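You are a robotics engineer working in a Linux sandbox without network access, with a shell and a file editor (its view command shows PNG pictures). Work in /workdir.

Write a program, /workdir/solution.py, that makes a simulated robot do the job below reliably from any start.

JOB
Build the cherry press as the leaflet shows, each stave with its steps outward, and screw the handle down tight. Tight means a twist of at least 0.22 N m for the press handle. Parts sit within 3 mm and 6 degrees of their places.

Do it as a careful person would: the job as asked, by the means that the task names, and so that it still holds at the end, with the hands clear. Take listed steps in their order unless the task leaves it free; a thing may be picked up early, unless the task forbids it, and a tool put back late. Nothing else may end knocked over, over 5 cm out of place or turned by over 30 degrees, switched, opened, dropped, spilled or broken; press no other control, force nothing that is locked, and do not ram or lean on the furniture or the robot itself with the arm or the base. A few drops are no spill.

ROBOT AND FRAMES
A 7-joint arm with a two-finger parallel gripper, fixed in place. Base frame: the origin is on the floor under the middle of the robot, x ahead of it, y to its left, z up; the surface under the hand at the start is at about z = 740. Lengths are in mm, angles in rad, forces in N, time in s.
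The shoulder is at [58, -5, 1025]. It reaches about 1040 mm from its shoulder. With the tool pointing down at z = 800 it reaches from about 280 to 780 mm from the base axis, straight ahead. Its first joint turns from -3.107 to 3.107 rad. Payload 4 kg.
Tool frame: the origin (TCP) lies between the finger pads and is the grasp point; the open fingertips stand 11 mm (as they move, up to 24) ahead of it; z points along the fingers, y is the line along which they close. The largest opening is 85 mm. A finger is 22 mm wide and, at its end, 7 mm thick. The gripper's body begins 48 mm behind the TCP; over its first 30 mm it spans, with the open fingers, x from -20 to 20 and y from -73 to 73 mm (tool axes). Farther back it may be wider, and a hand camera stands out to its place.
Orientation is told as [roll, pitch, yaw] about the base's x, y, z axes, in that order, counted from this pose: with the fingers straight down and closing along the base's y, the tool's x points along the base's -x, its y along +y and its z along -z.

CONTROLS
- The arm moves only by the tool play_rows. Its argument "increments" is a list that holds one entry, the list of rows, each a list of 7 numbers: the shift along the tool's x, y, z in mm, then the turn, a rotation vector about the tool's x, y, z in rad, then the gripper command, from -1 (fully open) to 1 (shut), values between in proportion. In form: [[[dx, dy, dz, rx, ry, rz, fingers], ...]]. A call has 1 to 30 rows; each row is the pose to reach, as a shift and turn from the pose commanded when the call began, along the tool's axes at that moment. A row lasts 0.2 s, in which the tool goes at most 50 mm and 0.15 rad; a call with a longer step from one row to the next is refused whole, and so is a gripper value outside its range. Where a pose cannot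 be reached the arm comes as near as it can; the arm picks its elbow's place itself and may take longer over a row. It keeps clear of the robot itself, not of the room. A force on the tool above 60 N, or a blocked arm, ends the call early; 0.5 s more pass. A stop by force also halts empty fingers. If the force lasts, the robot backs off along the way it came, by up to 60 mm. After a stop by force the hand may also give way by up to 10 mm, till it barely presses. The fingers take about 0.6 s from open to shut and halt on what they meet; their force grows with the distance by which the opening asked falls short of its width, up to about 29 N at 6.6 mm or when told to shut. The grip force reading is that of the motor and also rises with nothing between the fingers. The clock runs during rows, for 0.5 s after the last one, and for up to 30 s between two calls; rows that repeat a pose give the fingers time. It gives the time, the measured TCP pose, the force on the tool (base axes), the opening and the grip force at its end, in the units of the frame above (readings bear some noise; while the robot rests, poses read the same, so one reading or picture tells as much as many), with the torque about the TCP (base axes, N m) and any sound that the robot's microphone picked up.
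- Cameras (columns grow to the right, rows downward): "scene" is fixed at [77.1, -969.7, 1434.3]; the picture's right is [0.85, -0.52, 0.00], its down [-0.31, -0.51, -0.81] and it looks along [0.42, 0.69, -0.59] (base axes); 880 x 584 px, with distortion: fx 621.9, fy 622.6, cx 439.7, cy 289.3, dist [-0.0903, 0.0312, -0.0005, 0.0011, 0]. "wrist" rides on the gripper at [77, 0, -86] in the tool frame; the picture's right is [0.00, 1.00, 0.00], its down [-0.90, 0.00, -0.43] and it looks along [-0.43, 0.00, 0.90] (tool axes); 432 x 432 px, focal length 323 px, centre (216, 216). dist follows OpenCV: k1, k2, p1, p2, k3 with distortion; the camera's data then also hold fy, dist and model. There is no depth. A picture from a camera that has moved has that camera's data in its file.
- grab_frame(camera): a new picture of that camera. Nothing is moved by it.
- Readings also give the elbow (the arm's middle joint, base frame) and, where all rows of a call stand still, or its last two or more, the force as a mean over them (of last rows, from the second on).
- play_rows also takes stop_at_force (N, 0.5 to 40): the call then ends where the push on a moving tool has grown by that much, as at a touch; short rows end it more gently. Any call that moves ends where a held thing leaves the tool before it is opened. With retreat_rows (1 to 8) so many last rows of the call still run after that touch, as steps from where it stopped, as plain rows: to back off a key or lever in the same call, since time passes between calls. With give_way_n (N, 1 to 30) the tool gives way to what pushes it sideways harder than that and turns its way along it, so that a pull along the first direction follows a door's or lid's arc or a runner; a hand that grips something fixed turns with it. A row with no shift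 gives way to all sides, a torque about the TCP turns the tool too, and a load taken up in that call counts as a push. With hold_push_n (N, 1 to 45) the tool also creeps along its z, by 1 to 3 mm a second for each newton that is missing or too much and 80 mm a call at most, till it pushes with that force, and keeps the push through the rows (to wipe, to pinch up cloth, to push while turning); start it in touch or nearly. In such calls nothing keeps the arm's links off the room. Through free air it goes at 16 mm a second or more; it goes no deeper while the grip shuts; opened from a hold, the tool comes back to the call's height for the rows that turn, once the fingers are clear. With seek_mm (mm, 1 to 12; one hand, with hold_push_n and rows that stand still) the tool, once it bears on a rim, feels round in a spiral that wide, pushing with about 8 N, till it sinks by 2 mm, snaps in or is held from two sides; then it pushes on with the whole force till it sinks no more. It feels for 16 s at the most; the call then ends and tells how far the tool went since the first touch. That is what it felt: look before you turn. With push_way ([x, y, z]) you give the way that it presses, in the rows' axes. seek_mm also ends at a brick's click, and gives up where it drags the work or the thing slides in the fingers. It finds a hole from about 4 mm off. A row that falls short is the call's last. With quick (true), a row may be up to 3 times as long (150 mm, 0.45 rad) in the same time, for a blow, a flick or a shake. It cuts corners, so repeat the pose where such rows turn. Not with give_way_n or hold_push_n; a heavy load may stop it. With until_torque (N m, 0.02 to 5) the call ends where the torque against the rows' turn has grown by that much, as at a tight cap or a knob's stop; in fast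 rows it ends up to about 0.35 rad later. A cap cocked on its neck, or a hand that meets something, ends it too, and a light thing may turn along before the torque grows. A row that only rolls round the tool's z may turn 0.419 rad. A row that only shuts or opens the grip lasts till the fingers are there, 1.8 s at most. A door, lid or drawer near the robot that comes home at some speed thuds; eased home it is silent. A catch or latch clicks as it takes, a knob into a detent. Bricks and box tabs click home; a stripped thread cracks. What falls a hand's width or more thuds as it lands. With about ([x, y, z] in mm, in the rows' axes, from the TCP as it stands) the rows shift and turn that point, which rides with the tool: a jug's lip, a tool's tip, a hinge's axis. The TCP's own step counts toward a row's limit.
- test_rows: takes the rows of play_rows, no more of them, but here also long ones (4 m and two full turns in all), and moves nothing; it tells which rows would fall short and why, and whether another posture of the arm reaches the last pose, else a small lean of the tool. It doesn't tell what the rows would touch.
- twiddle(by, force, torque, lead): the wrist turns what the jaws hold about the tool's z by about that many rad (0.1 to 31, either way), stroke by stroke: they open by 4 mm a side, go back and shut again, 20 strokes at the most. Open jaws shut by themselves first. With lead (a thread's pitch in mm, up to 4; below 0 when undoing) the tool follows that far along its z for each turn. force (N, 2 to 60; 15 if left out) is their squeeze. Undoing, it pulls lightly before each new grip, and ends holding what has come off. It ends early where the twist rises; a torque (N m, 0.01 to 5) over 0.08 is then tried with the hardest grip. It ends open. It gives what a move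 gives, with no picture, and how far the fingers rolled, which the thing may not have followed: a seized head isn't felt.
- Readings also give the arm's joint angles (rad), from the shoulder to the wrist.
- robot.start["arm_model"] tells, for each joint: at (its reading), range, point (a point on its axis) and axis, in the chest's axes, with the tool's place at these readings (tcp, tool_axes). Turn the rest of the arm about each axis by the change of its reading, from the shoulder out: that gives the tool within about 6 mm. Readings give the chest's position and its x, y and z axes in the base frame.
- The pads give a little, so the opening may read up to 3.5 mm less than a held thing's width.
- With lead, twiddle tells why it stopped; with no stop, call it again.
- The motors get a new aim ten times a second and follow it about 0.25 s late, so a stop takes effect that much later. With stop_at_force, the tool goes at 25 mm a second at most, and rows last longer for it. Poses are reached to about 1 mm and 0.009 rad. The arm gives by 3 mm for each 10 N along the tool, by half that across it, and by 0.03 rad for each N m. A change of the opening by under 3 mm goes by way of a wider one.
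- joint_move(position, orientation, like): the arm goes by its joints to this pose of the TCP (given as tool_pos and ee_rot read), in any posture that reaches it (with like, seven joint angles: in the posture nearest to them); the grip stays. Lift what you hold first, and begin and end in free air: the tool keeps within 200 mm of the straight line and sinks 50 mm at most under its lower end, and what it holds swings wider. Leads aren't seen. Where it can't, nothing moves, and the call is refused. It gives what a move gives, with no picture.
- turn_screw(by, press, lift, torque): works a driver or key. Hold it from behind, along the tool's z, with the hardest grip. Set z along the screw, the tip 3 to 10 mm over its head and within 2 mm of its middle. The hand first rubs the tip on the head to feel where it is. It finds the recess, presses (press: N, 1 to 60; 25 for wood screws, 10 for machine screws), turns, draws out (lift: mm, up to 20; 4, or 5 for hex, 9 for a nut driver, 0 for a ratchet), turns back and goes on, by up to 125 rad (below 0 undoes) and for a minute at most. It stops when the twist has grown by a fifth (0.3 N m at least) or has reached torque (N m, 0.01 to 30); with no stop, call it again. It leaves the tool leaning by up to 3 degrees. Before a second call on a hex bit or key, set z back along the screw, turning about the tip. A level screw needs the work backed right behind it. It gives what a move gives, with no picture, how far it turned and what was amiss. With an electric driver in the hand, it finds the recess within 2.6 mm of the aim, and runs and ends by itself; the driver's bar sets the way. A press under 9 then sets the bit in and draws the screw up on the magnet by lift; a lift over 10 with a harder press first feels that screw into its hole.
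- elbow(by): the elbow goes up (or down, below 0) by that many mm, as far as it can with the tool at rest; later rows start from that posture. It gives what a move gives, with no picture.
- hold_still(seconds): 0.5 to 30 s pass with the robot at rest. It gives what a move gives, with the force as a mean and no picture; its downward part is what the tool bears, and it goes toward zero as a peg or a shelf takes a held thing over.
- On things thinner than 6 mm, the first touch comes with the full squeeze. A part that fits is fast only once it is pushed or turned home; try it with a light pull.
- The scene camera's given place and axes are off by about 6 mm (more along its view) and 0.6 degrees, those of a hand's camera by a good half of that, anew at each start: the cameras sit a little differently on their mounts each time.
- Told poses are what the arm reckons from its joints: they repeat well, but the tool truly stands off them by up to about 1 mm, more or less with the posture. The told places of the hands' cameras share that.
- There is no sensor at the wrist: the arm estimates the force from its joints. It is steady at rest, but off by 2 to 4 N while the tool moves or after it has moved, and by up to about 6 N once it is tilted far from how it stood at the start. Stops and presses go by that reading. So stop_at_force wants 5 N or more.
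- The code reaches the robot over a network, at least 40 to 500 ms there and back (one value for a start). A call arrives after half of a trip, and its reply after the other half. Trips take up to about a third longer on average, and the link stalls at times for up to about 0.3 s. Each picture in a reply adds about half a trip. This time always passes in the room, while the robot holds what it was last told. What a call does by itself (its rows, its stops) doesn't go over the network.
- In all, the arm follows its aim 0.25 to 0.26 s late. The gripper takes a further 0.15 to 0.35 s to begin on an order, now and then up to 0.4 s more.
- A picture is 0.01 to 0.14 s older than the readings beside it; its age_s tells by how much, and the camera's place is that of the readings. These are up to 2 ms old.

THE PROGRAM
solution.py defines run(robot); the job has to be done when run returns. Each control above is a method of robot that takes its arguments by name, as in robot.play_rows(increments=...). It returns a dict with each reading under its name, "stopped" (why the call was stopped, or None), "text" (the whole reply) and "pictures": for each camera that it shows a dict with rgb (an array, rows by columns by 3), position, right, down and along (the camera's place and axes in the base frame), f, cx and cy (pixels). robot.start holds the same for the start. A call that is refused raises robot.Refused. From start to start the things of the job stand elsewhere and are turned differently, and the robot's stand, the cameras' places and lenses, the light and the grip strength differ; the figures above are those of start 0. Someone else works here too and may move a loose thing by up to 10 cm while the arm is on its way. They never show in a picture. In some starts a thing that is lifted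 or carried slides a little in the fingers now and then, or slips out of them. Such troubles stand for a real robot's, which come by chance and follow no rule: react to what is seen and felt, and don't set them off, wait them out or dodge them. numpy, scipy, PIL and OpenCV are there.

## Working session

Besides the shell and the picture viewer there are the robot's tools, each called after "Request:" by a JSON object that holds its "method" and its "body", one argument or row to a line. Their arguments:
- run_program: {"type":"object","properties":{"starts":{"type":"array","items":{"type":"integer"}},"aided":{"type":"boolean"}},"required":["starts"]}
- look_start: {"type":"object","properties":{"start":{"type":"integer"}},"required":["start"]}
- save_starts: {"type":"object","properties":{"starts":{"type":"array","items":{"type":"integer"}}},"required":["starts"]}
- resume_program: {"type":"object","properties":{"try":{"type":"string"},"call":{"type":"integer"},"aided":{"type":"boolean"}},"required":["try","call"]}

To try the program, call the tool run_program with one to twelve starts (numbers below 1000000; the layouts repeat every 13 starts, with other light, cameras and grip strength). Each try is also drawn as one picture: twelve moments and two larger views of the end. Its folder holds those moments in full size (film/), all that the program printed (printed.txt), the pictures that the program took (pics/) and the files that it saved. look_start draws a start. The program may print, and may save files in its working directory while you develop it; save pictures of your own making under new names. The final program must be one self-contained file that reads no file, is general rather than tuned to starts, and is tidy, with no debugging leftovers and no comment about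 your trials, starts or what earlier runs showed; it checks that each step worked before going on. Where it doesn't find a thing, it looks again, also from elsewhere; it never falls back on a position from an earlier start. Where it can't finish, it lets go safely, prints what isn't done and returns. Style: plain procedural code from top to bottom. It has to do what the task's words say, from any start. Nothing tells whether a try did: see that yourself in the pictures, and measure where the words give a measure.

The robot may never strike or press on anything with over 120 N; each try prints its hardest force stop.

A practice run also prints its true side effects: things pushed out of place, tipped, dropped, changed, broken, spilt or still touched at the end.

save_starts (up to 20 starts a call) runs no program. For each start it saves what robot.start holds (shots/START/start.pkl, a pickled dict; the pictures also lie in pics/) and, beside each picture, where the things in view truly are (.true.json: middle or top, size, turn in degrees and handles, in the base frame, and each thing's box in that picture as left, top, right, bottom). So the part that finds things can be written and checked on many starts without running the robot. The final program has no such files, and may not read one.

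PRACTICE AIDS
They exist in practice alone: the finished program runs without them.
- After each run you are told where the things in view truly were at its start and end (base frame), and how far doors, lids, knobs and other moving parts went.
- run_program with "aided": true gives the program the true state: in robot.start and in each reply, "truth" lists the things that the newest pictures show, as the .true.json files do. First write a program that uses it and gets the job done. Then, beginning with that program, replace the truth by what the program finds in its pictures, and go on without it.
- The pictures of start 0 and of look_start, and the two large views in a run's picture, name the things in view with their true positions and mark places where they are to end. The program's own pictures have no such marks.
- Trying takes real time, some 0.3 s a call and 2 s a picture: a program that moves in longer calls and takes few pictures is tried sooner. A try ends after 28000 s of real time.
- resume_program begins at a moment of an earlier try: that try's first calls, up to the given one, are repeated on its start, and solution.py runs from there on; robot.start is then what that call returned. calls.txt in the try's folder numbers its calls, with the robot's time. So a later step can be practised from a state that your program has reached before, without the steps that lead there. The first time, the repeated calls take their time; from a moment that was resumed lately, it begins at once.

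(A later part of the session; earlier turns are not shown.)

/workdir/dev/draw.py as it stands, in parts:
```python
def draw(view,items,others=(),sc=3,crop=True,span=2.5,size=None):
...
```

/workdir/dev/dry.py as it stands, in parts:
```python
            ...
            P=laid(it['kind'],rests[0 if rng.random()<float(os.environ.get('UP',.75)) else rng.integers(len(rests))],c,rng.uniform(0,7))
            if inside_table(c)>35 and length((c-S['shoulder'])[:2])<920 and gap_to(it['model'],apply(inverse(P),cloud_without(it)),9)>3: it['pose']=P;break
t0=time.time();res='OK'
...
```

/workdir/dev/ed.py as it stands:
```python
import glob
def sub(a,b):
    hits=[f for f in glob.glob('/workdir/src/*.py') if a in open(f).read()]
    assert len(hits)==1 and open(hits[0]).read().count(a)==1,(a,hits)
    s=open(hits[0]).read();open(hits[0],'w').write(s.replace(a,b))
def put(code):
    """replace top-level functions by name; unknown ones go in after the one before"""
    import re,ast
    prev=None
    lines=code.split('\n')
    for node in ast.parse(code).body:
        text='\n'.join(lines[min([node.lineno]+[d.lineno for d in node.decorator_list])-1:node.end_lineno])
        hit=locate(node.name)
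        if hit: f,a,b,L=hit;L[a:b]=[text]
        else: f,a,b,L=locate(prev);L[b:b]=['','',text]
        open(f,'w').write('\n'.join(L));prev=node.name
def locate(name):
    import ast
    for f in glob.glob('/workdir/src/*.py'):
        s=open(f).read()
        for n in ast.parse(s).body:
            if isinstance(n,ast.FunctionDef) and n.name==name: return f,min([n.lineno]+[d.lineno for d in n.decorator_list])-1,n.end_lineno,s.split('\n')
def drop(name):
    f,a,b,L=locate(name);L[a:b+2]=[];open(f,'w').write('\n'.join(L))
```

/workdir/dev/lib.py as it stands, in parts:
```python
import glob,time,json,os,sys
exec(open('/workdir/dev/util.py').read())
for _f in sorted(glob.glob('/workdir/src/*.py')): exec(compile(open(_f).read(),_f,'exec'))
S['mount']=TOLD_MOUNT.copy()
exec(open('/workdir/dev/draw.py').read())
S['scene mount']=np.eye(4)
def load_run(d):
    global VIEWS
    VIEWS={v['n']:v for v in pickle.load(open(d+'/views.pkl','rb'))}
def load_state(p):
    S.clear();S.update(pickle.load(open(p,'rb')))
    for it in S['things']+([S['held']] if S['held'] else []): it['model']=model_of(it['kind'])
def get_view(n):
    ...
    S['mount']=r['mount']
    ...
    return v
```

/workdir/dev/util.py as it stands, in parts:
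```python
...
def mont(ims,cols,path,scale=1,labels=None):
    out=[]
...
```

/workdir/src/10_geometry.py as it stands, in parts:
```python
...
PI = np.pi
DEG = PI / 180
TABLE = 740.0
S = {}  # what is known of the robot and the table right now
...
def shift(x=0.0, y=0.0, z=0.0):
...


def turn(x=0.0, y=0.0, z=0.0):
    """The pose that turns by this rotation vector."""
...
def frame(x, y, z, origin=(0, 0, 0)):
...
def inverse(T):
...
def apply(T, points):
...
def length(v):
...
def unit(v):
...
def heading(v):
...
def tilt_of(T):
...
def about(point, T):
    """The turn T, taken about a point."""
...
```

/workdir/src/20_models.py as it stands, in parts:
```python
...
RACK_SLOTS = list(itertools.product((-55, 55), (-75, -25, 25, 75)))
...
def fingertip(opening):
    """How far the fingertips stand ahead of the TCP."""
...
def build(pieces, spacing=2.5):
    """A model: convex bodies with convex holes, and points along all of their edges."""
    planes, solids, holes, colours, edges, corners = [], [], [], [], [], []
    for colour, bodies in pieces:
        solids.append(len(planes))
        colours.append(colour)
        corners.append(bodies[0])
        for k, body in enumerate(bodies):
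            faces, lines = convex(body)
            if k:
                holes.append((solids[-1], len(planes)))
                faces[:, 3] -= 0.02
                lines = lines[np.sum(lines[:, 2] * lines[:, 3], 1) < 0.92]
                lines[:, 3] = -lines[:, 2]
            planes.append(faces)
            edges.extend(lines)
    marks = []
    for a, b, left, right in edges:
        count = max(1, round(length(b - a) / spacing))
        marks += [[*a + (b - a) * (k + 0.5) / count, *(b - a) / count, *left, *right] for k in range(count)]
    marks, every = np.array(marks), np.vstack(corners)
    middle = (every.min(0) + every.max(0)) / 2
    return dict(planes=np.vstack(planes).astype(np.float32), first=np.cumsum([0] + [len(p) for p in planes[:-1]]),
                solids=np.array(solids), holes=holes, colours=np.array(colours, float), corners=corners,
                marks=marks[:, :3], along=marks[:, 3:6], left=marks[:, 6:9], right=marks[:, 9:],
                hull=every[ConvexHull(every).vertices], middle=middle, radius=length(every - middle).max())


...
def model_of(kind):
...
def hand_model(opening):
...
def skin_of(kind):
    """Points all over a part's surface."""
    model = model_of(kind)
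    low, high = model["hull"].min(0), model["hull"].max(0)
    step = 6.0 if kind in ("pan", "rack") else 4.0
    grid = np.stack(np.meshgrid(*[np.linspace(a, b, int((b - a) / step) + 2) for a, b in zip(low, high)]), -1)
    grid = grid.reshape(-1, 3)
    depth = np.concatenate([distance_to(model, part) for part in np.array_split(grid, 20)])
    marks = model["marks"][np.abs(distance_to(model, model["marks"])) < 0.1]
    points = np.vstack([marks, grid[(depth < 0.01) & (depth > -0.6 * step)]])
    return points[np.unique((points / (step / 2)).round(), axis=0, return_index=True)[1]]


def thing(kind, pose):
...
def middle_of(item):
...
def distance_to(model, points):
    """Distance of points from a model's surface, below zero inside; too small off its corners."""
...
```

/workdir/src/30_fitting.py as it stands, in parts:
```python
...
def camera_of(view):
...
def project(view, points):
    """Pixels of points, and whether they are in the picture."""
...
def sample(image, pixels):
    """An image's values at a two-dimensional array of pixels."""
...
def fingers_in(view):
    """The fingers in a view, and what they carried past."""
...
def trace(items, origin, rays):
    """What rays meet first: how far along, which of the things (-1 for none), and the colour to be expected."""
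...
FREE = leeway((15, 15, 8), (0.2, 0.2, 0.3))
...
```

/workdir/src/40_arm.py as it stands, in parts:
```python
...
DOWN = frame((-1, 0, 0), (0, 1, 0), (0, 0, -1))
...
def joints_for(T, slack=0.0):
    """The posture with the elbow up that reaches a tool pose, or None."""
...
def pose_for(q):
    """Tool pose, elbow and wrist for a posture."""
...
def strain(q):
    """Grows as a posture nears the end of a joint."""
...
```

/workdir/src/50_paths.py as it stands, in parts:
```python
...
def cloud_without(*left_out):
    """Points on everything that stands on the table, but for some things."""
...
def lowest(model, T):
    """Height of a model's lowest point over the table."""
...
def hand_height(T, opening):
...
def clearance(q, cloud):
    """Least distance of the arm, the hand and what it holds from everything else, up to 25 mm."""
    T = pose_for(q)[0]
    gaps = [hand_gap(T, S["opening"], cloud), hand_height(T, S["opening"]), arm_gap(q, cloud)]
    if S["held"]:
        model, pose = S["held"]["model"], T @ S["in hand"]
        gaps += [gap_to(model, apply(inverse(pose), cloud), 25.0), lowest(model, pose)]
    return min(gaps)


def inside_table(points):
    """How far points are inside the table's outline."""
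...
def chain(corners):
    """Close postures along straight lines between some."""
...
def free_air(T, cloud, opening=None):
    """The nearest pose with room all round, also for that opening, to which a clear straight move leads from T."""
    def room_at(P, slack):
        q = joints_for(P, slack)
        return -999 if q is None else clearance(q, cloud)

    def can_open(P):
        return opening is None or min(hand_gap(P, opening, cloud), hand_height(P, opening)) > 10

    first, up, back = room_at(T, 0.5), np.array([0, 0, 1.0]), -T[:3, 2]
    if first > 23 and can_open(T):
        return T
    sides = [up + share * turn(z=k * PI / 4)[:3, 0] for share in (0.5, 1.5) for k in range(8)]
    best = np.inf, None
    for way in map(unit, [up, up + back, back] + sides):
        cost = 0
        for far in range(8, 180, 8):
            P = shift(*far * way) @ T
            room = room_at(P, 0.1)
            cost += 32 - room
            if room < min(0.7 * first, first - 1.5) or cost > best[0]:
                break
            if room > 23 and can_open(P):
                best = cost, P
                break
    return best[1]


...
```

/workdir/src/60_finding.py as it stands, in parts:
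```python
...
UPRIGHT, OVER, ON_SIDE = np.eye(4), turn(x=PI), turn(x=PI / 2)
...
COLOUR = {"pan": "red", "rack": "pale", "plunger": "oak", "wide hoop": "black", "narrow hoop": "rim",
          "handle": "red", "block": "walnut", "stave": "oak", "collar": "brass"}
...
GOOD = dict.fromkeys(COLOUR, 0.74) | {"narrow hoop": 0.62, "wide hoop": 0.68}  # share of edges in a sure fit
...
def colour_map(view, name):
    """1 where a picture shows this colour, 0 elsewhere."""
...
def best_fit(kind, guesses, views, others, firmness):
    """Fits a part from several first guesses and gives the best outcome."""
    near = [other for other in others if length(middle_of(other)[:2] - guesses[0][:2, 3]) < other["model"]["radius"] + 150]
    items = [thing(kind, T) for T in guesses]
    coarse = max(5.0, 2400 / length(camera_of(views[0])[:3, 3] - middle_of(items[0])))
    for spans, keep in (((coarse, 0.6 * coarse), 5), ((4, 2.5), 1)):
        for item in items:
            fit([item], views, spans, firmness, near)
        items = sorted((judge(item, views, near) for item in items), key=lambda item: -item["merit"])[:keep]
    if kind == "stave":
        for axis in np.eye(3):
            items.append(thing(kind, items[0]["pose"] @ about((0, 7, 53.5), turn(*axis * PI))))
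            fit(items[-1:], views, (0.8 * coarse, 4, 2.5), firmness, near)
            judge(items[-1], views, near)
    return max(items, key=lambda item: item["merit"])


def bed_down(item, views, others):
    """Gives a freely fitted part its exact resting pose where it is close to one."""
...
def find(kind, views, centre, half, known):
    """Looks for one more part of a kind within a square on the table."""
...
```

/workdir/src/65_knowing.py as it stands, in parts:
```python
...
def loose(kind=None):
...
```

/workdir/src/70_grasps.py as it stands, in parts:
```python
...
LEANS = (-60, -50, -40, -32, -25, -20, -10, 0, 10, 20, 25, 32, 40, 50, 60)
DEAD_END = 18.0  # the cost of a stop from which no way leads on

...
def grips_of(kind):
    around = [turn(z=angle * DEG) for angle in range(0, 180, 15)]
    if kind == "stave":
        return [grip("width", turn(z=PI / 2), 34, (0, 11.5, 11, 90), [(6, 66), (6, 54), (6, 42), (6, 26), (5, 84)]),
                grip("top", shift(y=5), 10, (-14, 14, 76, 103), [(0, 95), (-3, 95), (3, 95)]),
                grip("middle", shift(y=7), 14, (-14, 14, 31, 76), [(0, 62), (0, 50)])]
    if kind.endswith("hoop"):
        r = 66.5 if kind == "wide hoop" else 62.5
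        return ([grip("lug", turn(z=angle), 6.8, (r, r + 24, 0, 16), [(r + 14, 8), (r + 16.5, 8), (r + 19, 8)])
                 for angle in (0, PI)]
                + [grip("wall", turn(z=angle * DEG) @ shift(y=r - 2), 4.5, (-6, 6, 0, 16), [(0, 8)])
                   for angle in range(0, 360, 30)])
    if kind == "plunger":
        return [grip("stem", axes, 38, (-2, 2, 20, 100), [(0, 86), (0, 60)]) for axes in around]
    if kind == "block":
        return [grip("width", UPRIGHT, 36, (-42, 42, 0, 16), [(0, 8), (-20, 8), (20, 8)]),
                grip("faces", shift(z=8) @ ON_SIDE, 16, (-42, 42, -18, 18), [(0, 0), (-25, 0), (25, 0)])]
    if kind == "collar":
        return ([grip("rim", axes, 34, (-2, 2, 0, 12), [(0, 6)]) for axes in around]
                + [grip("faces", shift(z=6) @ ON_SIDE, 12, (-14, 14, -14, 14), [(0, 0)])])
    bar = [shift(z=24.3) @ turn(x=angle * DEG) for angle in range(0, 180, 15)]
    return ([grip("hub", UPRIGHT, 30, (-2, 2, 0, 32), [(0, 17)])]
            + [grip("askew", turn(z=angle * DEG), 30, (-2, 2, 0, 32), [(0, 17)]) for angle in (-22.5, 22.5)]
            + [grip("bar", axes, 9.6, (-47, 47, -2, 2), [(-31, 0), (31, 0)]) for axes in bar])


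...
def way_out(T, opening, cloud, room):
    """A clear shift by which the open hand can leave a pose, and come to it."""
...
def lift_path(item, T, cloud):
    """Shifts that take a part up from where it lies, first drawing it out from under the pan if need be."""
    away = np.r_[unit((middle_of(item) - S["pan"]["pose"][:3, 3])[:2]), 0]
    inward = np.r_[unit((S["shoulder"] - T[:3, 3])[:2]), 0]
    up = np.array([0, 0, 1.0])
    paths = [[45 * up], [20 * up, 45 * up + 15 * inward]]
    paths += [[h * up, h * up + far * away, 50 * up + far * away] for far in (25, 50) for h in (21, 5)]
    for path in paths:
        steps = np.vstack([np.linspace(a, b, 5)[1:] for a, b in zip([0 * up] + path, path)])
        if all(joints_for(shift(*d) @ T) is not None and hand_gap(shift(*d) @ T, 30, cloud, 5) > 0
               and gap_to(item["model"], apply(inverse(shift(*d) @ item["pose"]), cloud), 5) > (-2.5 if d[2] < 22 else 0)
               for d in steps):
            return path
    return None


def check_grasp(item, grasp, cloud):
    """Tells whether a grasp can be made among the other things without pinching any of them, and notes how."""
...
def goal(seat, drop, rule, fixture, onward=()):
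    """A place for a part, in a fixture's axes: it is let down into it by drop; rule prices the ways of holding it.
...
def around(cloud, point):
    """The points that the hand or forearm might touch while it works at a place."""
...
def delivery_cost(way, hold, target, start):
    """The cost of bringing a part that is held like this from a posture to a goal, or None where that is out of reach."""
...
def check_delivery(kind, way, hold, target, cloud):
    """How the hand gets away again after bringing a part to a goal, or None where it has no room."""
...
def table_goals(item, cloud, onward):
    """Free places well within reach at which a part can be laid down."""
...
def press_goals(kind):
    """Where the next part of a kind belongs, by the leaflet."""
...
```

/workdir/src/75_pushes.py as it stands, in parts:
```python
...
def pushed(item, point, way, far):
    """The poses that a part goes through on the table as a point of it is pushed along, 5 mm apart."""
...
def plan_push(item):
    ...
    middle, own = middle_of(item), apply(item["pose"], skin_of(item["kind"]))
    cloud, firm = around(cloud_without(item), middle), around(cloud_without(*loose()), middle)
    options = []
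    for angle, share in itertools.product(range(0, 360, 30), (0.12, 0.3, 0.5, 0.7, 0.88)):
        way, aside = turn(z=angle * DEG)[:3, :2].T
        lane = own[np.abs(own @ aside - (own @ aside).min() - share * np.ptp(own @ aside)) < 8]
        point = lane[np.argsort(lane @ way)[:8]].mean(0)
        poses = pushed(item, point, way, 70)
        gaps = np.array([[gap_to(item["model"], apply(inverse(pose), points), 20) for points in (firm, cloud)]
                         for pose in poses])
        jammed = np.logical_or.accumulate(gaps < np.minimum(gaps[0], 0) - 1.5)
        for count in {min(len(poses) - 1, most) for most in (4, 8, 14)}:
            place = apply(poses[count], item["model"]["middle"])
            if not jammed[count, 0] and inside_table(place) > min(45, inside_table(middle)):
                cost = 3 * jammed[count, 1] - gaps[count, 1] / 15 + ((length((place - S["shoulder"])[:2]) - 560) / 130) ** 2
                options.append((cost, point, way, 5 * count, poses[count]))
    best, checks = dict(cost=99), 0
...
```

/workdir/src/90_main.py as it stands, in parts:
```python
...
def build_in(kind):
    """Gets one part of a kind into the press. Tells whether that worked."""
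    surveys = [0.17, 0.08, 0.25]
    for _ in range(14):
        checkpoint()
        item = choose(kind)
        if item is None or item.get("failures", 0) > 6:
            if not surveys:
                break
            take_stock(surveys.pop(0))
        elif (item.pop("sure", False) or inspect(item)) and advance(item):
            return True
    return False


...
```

```bash
cd /workdir && export OMP_NUM_THREADS=1 OPENBLAS_NUM_THREADS=1; cat > /tmp/e.py <<'E'
exec(open('/workdir/dev/ed.py').read())
put('''
def gap_to(model, T, cloud, far, mirrored=False):
    """Least distance from points to a model at a pose, or to it and its mirror image in y; no more than far."""
    local = T[:3, :3].T @ cloud.T - (T[:3, 3] @ T[:3, :3])[:, None]
    if mirrored:
        local[1] = np.abs(local[1])
    for k in (2, 0, 1):
        local = local[:, (local[k] > model["low"][k] - far) & (local[k] < model["high"][k] + far)]
    return min(far, distance_to(model, local.T).min()) if local.size else far


def hand_gap(T, opening, cloud, far=25.0):
    return gap_to(hand_model(round(opening)), T, cloud, far, True)


def raised(q, height, cloud):
    """A posture that holds the tool so much higher, moved aside as far as a clear way there takes; in a list, if any."""
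    T = pose_for(q)[0]
    offsets = sorted(itertools.product((0, -40, -80, 60, -130, -200, 120, -280), (0, 70, -70, 140, -140)), key=length)
    for outward, aside in offsets:
        higher = joints_for(shift(*apply(turn(z=q[0]), (outward, aside, height))) @ T, 0.04)
        if higher is not None and np.abs(higher - q).max() < 1.8 and is_clear([q, higher], cloud):
            return [higher]
    return []


def is_clear(corners, cloud):
    postures = chain(corners)[1:]
    return all(clearance(q, cloud) > 18 for k in range(5) for q in postures[k::5])


def find_route(start, goal, cloud):
    """Postures between which the arm can go straight, from one to another in free air."""
    if not S["held"] and is_clear([start, goal], cloud):
        return [start, goal]
    ups, downs = ([[]] + [raised(q, height, cloud) for height in (50, 110, 190, 290)] for q in (start, goal))
    routes = [[start, *up, *down, goal] for up in ups for down in downs]
    for up, down in zip(ups, downs):
        a, b = (up or [start])[0], (down or [goal])[0]
        for outward, height in ((0, 0), (90, 0), (-90, 0), (-170, 0), (0, 60), (-90, 150)):
            half = pose_for((a + b) / 2)[0]
            half[:3, 3] = (pose_for(a)[0][:3, 3] + pose_for(b)[0][:3, 3]) / 2
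            middle = joints_for(shift(*outward * unit(half[:2, 3]), height) @ half)
            if middle is not None:
                routes.append([start, *up, middle, *down, goal])
    return next((corners for corners in sorted(routes, key=route_cost) if is_clear(corners, cloud)), None)
''')
sub('''hull=every[ConvexHull(every).vertices], middle=middle, radius=length(every - middle).max())''','''hull=every[ConvexHull(every).vertices], low=every.min(0), high=every.max(0), middle=middle,
                radius=length(every - middle).max())''')
sub('''    low, high = model["hull"].min(0), model["hull"].max(0)
''','''    low, high = model["low"], model["high"]
''')
sub('gap_to(model, apply(inverse(pose), cloud), 25.0)','gap_to(model, pose, cloud, 25.0)')
sub('gap_to(item["model"], apply(inverse(shift(*d) @ item["pose"]), cloud), 5)','gap_to(item["model"], shift(*d) @ item["pose"], cloud, 5)')
sub('gap_to(item["model"], apply(inverse(pose), points), 20)','gap_to(item["model"], pose, points, 20)')
E
python3 /tmp/e.py; sed -i "s/gap_to(it\['model'\],apply(inverse(P),cloud_without(it)),9)/gap_to(it['model'],P,cloud_without(it),9)/" dev/dry.py; python3 dev/dry.py lay/L1.pkl & V=1 python3 dev/dry.py lay/L10.pkl | grep -E '^plan|^push|pkl' | sed 's/np.float64//' | cut -c1-110; wait
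```

```text
L1.pkl 0 FAIL stave 59s st>none[649. 222.] [push 0] ok ok [no way out] [REACH] [no route] ok st>R ok ok st>none[657. 218.] [push 4] st>none[909. 347.] [push 5] ok st>none[718. 190.] [push None] st>none[718. 190.] [push None] st>none[666. 210.] [push 17] st>none[718. 190.] [push 17] st>none[683. 221.] [push None] st>none[734. 188.] [push 17] st>none[683
plan stave[434.  -8. 749.] (None, 'width', (2.664442871557102))
plan stave[ 465. -158.  749.] ('rack', 'width', (2.5218701823536973))
plan stave[777. 125. 800.] ('pan', 'top', (0.5444808266733426))
plan stave[509. 130. 749.] ('rack', 'width', (2.730686305913375))
plan stave[777. 125. 800.] ('pan', 'top', (0.7885830727935081))
plan stave[901. -88. 749.] (None, 'width', (5.090346672446724))
plan stave[495.  -8. 749.] ('rack', 'width', (3.0256784903438096))
plan stave[777. 125. 800.] ('pan', 'top', (0.8701978442937661))
plan stave[565. 181. 749.] ('rack', 'width', (7.792549000531792))
plan stave[890.  82. 800.] ('rack', 'width', (6.083987428067601))
plan stave[890.  82. 800.] ('rack', 'width', (6.083987428067601))
plan stave[890.  82. 800.] ('rack', 'width', (6.083987428067601))
plan stave[890.  82. 800.] ('rack', 'width', (6.083987428067601))
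plan stave[890.  82. 800.] ('rack', 'width', (6.083987428067601))
plan stave[638. 136. 749.] (None, 'width', (7.949597910036363))
plan stave[495.  -8. 749.] ('rack', 'width', (7.7933239095502165))
plan stave[813. 161. 800.] ('rack', 'middle', (2.8692597156507818))
plan stave[706.  55. 800.] ('pan', 'top', (0.33406985845465287))
plan stave[ 740. -224.  749.] (None, 'width', (2.968417920761537))
plan stave[ 330. -368.  749.] ('rack', 'width', (2.5609867894206984))
plan stave[813. 161. 800.] ('pan', 'top', (0.246241183046274))
plan stave[890.  82. 800.] ('rack', 'width', (0.8502083085260606))
plan stave[931. 115. 749.] None
push ((22.592518689466726), array([ 1., -1.,  0.]), 70)
plan stave[941. 197. 749.] None
push ((8.204684496981434), array([-1.,  0.,  0.]), 40)
plan stave[919. 216. 749.] (None, 'width', (6.463983403875165))
plan stave[ 330. -368.  749.] ('rack', 'width', (2.5430828525371814))
plan stave[813. 161. 800.] ('pan', 'top', (0.5390869781436091))
L10.pkl 0 FAIL stave 84s st>T ok ok st>T ok st>R st>R st>R st>R st>R st>R st>T st>R ok st>T ok st>R st>none[93
```

```bash
cd /workdir && export OMP_NUM_THREADS=1 OPENBLAS_NUM_THREADS=1; cat > /tmp/e.py <<'E'
exec(open('/workdir/dev/ed.py').read())
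put('''
def grasps_of(item, awkward=False):
    """The ways in which the arm could reach a part's grips over the bare table, with a cost for each.

    The awkward ones hold it anywhere on a face, with just the fingertips if need be.
    """
    grasps, floor = [], lowest(item["model"], item["pose"])
    floor += 2 if floor < 4 else 3.2
    for way in grips_of(item["kind"]):
        axes = item["pose"] @ way["axes"]
        across, tip, face = axes[:3, 1], fingertip(way["width"]), apply(axes, way["face"])
        if abs(across[2]) > 0.72:
            continue
        down = unit(across * across[2] - [0, 0, 1])
        spots = [(x, z, 8, 0.25 * rank) for rank, (x, z) in enumerate(way["spots"])]
        if awkward:
            spots = [(x, z, depth, 2) for x, z in way["anywhere"] for depth in (7, 1)]
        for side, (x, z, depth, cost), lean in itertools.product((1, -1), spots, LEANS):
            T = frame(np.cross(side * across, down), side * across, down, apply(axes, (x, 0, z)))
            T = T @ turn(y=lean * DEG) @ shift(z=depth - tip)
            T = shift(*down * max(0, floor - hand_height(T, way["width"])) / down[2]) @ T
            q = joints_for(T)
            if q is None:
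                continue
            local = apply(inverse(T), face)
            bearing = np.sum((np.abs(local[:, 0]) < 11) & (local[:, 2] < tip) & (local[:, 2] > tip - 37)) / way["full"]
            if bearing > 0.3:
                cost += 3 * max(0, 0.9 - bearing) + strain(q) + (lean / 60) ** 4 + 2 * abs(across[2])
                grasps.append(dict(way=way, tool=T, posture=q, hold=inverse(T) @ item["pose"], cost=cost))
    return sorted(grasps, key=lambda grasp: grasp["cost"])


def grip(name, axes, width, face, spots):
    """A way to hold a part: the pads close along y of these axes on a face (x0, x1, z0, z1), best at one of the spots."""
    x, z = np.meshgrid(np.arange(face[0] + 0.5, face[1]), np.arange(face[2] + 0.5, face[3]))
    spread = [np.linspace(a + 3, b - 3, int((b - a) / 17) + 2) if b - a > 20 else [(a + b) / 2] for a, b in (face[:2], face[2:])]
    return dict(name=name, axes=axes, width=width, spots=spots, anywhere=list(itertools.product(*spread)),
                face=np.c_[x.ravel(), 0 * x.ravel(), z.ravel()], flat=min(x.shape) > 4,
                full=min(face[1] - face[0], 12) * min(face[3] - face[2], 14))


def onward_cost(kind, target, cloud):
    """What it takes to go on from a stop."""
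    if "later" not in target:
        item = thing(kind, target["pose"])
        plan = plan_move(item, grasps_of(item), target["onward"], cloud)
        target["later"] = min(plan["cost"] + MOVE if plan else 99, DEAD_END + tilt_of(target["pose"]))
    return target["later"]


def plan_move(item, grasps, goals, cloud, limit=99.0):
    """The cheapest grasp and goal that take a part from where it is to one of the goals in one go."""
    near, pairs, usable = around(cloud, middle_of(item)), [], 0
    for grasp in grasps:
        if len(goals) > 30 and (usable > 40 or not check_grasp(item, grasp, near)):
            continue
        usable += 1
        for target in goals:
            cost = delivery_cost(grasp["way"], grasp["hold"], target, grasp["posture"])
            if cost is not None:
                pairs.append((grasp["cost"] + cost, grasp, target))
    best, checks, hope = dict(cost=limit), 0, 0
    for cost, grasp, target in sorted(pairs, key=lambda pair: pair[0]):
        if cost + hope >= best["cost"] or checks > 200:
            break
        if check_grasp(item, grasp, near) and cost + grasp["entry"]["cost"] + target.get("later", 0) < best["cost"]:
            checks += 1
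            leave = check_delivery(item["kind"], grasp["way"], grasp["hold"], target, cloud)
            if leave and cost + grasp["entry"]["cost"] + leave["cost"] < best["cost"]:
                best = dict(cost=cost + grasp["entry"]["cost"] + leave["cost"], grasp=grasp, goal=target, goals=goals)
                hope = min(target["later"], (MOVE + 0.5 if target["fixture"] else 2 * MOVE + 2.5) + 0.05 * checks)
    return best if "grasp" in best else None


def rack_goals(cloud):
    """The rack's free slots. From some a stave can go to the pan at once, from others only to a better slot."""
    rack, sockets, goals = S["rack"], press_goals("stave"), []
    above = apply(inverse(rack["pose"]), cloud[cloud[:, 2] > TABLE + 20])[:, :2]
    for (x, y), angle in itertools.product(RACK_SLOTS, (0, PI)):
        if not np.any(np.all(np.abs(above - (x, y)) < (22, 15), 1)):
            goals.append(goal(shift(x, y, 7) @ turn(z=angle) @ shift(y=-9), 11, rule_for_rack, rack, sockets))
    good = [target for target in goals if onward_cost("stave", target, cloud) < DEAD_END]
    return good + [goal(target["seat"], 11, rule_for_rack, rack, good or sockets) for target in goals if target["later"] >= DEAD_END]


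def plan_for(item):
    """The next move for a loose part: into the press, else into the rack, else to a better place on the table."""
    cloud, plan = cloud_without(item), None
    for awkward in (False, True):
        grasps, goals = grasps_of(item, awkward), press_goals(item["kind"])
        if not any(check_grasp(item, grasp, around(cloud, middle_of(item))) for grasp in grasps):
            continue
        plan = plan_move(item, grasps, goals, cloud)
        if plan is None and item["kind"] == "stave":
            goals = rack_goals(cloud)
            plan = plan_move(item, grasps, goals, cloud, DEAD_END)
        if plan is None or plan["cost"] > (3 if item["kind"] == "stave" else 2) * MOVE + 0.5:
            plan = plan_move(item, grasps, table_goals(item, cloud, goals), cloud, plan["cost"] if plan else 99) or plan
        if plan:
            break
    return plan


def push_start(point, way, far, cloud, own):
    """A pose of the shut hand, just behind a point of a part, from which it can push that far, and its cost."""
    bearings = [heading(point - S["shoulder"])]
    if length((point - S["pan"]["pose"][:3, 3])[:2]) < 150:
        bearings += [heading(S["pan"]["pose"][:3, 3] - point), heading(way)]
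    for lean, bearing, roll in itertools.product((0, 20, 32, 44, 52, 59), bearings, (0, None, PI / 2, -PI / 2)):
        attitude = turn(z=bearing) @ turn(y=-lean * DEG) @ turn(z=(heading(way) - bearing if roll is None else roll) + PI)
        for back in (14, 20, 27, 36):
            T = shift(*point - back * way) @ attitude @ DOWN @ shift(z=-fingertip(0))
            T = shift(z=3.5 - hand_height(T, 0)) @ T
            if joints_for(T) is None or apply(T, (0, 0, fingertip(0)))[2] > TABLE + 15:
                break
            if hand_gap(T, 0, own, 5) < 2.5:
                continue
            line = [shift(*way * step) @ T for step in np.arange(0, far + 10, 8)]
            if all(joints_for(P) is not None and hand_gap(P, 0, cloud, 5) > 1.5 for P in line):
                entry = way_out(T, 0, np.vstack([cloud, own]), 1.5)
                if entry is not None:
                    return dict(tool=T, entry=entry, cost=(lean / 50) ** 2)
            break
    return None


def plan_push(item):
    """The push that leaves a part easiest to grip."""
    middle, own = middle_of(item), apply(item["pose"], skin_of(item["kind"]))
    cloud, firm = around(cloud_without(item), middle), around(cloud_without(*loose()), middle)
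    options = []
    for angle, share in itertools.product(range(0, 360, 30), (0.12, 0.3, 0.5, 0.7, 0.88)):
        way, aside = turn(z=angle * DEG + heading(item["pose"][:, 2 if item["kind"] == "stave" else 0]))[:3, :2].T
        lane = own[np.abs(own @ aside - (own @ aside).min() - share * np.ptp(own @ aside)) < 8]
        point = lane[lane @ way < (lane @ way).min() + 2].mean(0)
        poses = pushed(item, point, way, 100)
        gaps = np.array([[gap_to(item["model"], pose, points, 20) for points in (firm, cloud)] for pose in poses])
        jammed = np.logical_or.accumulate(gaps < np.minimum(gaps[0], 0) - 2.5)
        for count in {min(len(poses) - 1, most) for most in (4, 8, 14, 20)}:
            place = apply(poses[count], item["model"]["middle"])
            if not jammed[count, 0] and inside_table(place) > min(45, inside_table(middle)):
                cost = 3 * jammed[count, 1] - gaps[count, 1] / 15 + ((length((place - S["shoulder"])[:2]) - 560) / 150) ** 2
                cost += count / 15 + max(0, 160 - length((place - S["pan"]["pose"][:3, 3])[:2])) / 10
                options.append((cost, point, way, 5 * count, poses[count]))
    best, checks = dict(cost=99), 0
    for cost, point, way, far, pose in sorted(options, key=lambda option: option[0]):
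        start = cost < best["cost"] and checks < 60 and push_start(point, way, far, cloud, own)
        if start:
            checks += 1
            later = thing(item["kind"], pose)
            usable = (grasp for grasp in grasps_of(later) if check_grasp(later, grasp, cloud))
            cost += start["cost"] + DEAD_END / (1 + len(list(itertools.islice(usable, 8)))) - DEAD_END / 9
            if cost < best["cost"]:
                best = dict(start, cost=cost, way=way, far=far, pose=pose)
    return best if "way" in best else None
''')
sub("DEAD_END = 18.0  # the cost of a stop from which no way leads on","MOVE, DEAD_END = 2.5, 20.0  # the costs of one more move, and of a stop from which no way leads on")
sub("for share in (0.5, 1.5) for k in range(8)]","for share in (0.5, 1.5, 6) for k in range(8)]")
sub('''(0, 11.5, 11, 90), [(6, 66)''','''(0, 11.5, 11, 100), [(6, 66)''')
sub('''    paths += [[h * up, h * up + far * away, 50 * up + far * away] for far in (25, 50) for h in (21, 5)]
''','''    paths += [[h * up, h * up + far * way, 50 * up + far * way]
              for far in (25, 50, 85, 125) for h in (21, 5) for way in (away, unit(-T[:3, 2] * (1, 1, 0)))]
''')
sub("np.linspace(a, b, 5)[1:] for a, b in zip([0 * up] + path, path)","np.linspace(a, b, int(length(b - a) / 12) + 2)[1:] for a, b in zip([0 * up] + path, path)")
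sub('for _ in range(14):','for _ in range(22):')
sub('item.get("failures", 0) > 6','item.get("failures", 0) > 10')
E
python3 /tmp/e.py;  ls lay/L1.pkl lay/L10.pkl lay/L12.pkl lay/L[6789].pkl $(ls runs/015_start3/state_054*|head -1) $(ls runs/015_start5/state_045*|head -1) | timeout 570 xargs -P2 -n1 python3 dev/dry.py
```

```text
L1.pkl 0 OK 49s st>T8 ok ok ok ok ok ok st>none[909. 347.] [push 5] st>R ok st>none[718. 190.] [push 3] st>T11 st>R ok wi>P na>P pl>P bl>P bl>P co>P ha>P
L10.pkl 0 OK 71s st>T ok ok st>T10 ok st>R ok st>T ok st>T8 ok st>none[931. 115.] [push 13] st>none[941. 197.] [push 11] st>T12 ok st>T18 st>R10 ok wi>P na>P pl>P bl>P bl>P co>P ha>P
L6.pkl 0 OK 50s st>T ok ok st>T11 ok st>T10 ok ok ok ok st>T9 ok wi>P na>P pl>P bl>P bl>P co>P ha>P
L12.pkl 0 OK 91s ok st>T10 ok ok st>T11 ok st>T ok ok ok st>T13 ok wi>P na>T na>P pl>T pl>P bl>P bl>P co>P ha>P
L7.pkl 0 OK 45s ok ok ok ok ok ok st>none[530. 443.] [push 0] st>T ok st>T8 ok wi>P na>P pl>P bl>P bl>P co>P ha>T ha>P
L8.pkl 0 OK 42s st>T8 ok ok ok ok st>T ok ok ok ok wi>P na>T na>P pl>T pl>P bl>P bl>P co>P ha>P
state_0546.pkl 0 OK 13s st>none[435. 284.] [push 2] ok wi>P na>P pl>P bl>P bl>P co>P ha>T ha>P
state_0455.pkl 0 OK 15s st>none[ 504. -302.] [push 0] ok ok wi>P na>P pl>P bl>P bl>P co>P ha>P
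L9.pkl 0 OK 63s ok ok st>R8 st>P st>T8 ok st>T ok ok st>T9 ok st>none[417. 761.] [push 2] st>T9 ok wi>T wi>P na>P pl>P bl>P bl>P co>P ha>P
```

```bash
cd /workdir && export OMP_NUM_THREADS=1 OPENBLAS_NUM_THREADS=1; cat > /tmp/e.py <<'E'
exec(open('/workdir/dev/ed.py').read())
f,a,b,L=locate('find')
put('\n'.join(L[a:b])+'''


def evidence(kind, view, known):
    """For every third pixel: how much it speaks for one more part of a kind, and the depth of the known things."""
    camera, shown = camera_of(view), cv2.blur(colour_map(view, COLOUR[kind]), (3, 3))[::3, ::3]
    pixels = np.indices(shown.shape).reshape(2, -1).T[:, ::-1] * 3
    rays = np.c_[(pixels - view["centre"]) / view["focal"], np.ones(len(pixels))] @ camera[:3, :3].T
    items = known + fingers_in(view)
    depth, owner, _ = trace(items, camera[:3, 3], rays)
    alike = [COLOUR.get(item["kind"], "black") == COLOUR[kind] or kind.endswith("hoop") for item in items] + [False]
    alike = ndimage.binary_dilation(np.array(alike)[owner].reshape(shown.shape))
    worth = np.where(alike, 0, 2 * shown - 1) if kind.endswith("hoop") else np.where(alike, 0.5 * shown - 0.4, 2 * shown - 1)
    return np.dstack([worth, np.minimum(depth, 3000).reshape(shown.shape)]).astype(np.float32)


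def vote(points, views, maps):
    """How much the views speak for each row of points belonging to the part that is looked for."""
    total = -np.clip(TABLE - points[..., 2], 0, 5)
    for view, chart in zip(views, maps):
        pixels, seen = project(view, points)
        worth, depth = np.moveaxis(sample(chart, pixels / 3), -1, 0)
        camera = camera_of(view)
        total += worth * (seen & ((points - camera[:3, 3]) @ camera[:3, 2] < depth + 2))
    return total.mean(1)


def odd_guesses(kind, views, centre, half, known):
    """Poses of any tilt in which a part would best cover the unexplained patches of its colour."""
    random, model, maps = np.random.default_rng(0), model_of(kind), [evidence(kind, view, known) for view in views]
    body = random.choice(skin_of(kind), 50) - model["middle"]
    spots = random.uniform((-half, -half, 0), (half, half, 1), (30000, 3))
    spots = np.c_[spots[:, :2] + centre[:2], TABLE + 3 + 200 * spots[:, 2] ** 2]
    spots = np.tile(spots[np.argsort(-vote(spots[:, None], views, maps))[:100]], (15, 1))
    axes = Rotation.random(len(spots), 0).as_matrix()
    places = spots - np.einsum("nij,nj->ni", axes, random.choice(body, len(spots)))
    scores = np.full(len(spots), -99.0)
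    for step in range(120):
        size = 0.5 * 0.98 ** step * random.random((len(places), 1))
        new_axes = Rotation.from_rotvec(size * random.normal(size=places.shape)).as_matrix() @ axes
        new_places = places + 25 * size * random.normal(size=places.shape)
        new_scores = vote(new_places[:, None] + body @ new_axes.transpose(0, 2, 1), views, maps)
        better = new_scores > scores
        axes[better], places[better], scores[better] = new_axes[better], new_places[better], new_scores[better]
        if step % 24 == 23:
            best = np.argsort(-scores)[:len(scores) // 2]
            axes, places, scores = axes[best], places[best], scores[best]
    guesses = []
    for R, place in zip(axes[scores > max(0.1, 0.6 * scores[0])], places):
        T = frame(*R.T, place) @ shift(*-model["middle"])
        if all(distance_to(model, apply(inverse(other) @ T, body + model["middle"])).max() > 7 for other in guesses):
            guesses.append(T)
    if kind == "stave":
        return [T @ about(model["middle"], turn(z=k * PI / 2) @ flip)
                for T in guesses[:3] for k in range(4) for flip in (UPRIGHT, OVER)] + guesses[3:8]
    return guesses[:8]


def find_anyhow(kind, views, centre, half, known):
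    """Looks for a part that may also lean on something, or have fallen into the pan or into its place."""
    found = [find(kind, views, centre, half, known)]
    if found[0] is None or found[0]["edges"] < GOOD[kind]:
        guesses = odd_guesses(kind, views, centre, half, known)
        if length((centre - S["pan"]["pose"][:3, 3])[:2]) < half:
            guesses += [target["pose"] for target in press_goals(kind)[:6]]
        if guesses:
            found.append(bed_down(best_fit(kind, guesses, views, known, FREE), views, known))
    found = [item for item in found if item and item["edges"] > 0.42 and item["colour"] > 0.3]
    return max(found, key=lambda item: item["merit"], default=None)
''')
sub('''    near = [other for other in others if length(middle_of(other)[:2] - guesses[0][:2, 3]) < other["model"]["radius"] + 150]
''','''    places = np.array(guesses)[:, :2, 3]
    near = [other for other in others if length(middle_of(other)[:2] - places).min() < other["model"]["radius"] + 150]
''')
E
python3 /tmp/e.py; cat > /tmp/a.py <<'E'
exec(open('/workdir/dev/lib.py').read())
np.set_printoptions(precision=1,suppress=True,linewidth=150)
ims=[]
for run,lo,hi,P in(('014_start10',221,309,(597,-101,805)),('015_start3',143,555,(435,284,749)),('015_start4',70,84,None)):
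    load_run('runs/'+run);load_state(sorted(glob.glob('runs/%s/state_*'%run))[2])
    if P is None: P=[t['centre'] for t in VIEWS[max(n for n in VIEWS if n<hi)]['truth'] if 'stave' in t['name'] and t['centre'][2]>762][0]
    P=np.array(P,float);vs=[(n,get_view(n)) for n in VIEWS if lo<n<hi and VIEWS[n]['cam']=='wrist' and not VIEWS[n]['held']]
    vs=[(n,v) for n,v in vs if project(v,P)[1]];print(run,[n for n,v in vs])
    if len(vs)<2: continue
    views=[v for n,v in (vs[-3:] if 'start3' in run else vs[:3])]
    known=[t for t in views[-1]['things'] if 'seat' in t or t['kind']!='stave' or (length(middle_of(t)[:2]-P[:2])>(90 if 'start3' not in run else 20))];S['things']=known+[]
    t0=time.time();G=odd_guesses('stave',views,P+[30,20,0],150,known);t1=time.time()
    it=best_fit('stave',G,views,known,FREE);print(len(G),apply(G[0],it['model']['middle'])-P,middle_of(it)-P,it['edges'],it['colour'],t1-t0,time.time()-t1)
    ims+=[draw(v,[it],crop=False,sc=1) for v in (views+views)[:3]]
mont(ims,3,'v/a.png')
E
python3 /tmp/a.py
```

```text
014_start10 [245, 290, 305]
29 [-0.6  0.1  0.6] [-0.1  0.2 -0.2] 0.7461331233426447 0.0 1.0575628280639648 1.6568725109100342
015_start3 [147, 149, 195, 243, 266, 290, 306, 317, 352, 358, 360, 438, 530, 532, 538, 540, 549, 551]
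28 [ 4.8 -1.4 10.5] [ 1.3 -0.5 -1.9] 0.80429750415036 0.9282519499094501 0.8900291919708252 1.4668889045715332
015_start4 [83]
```

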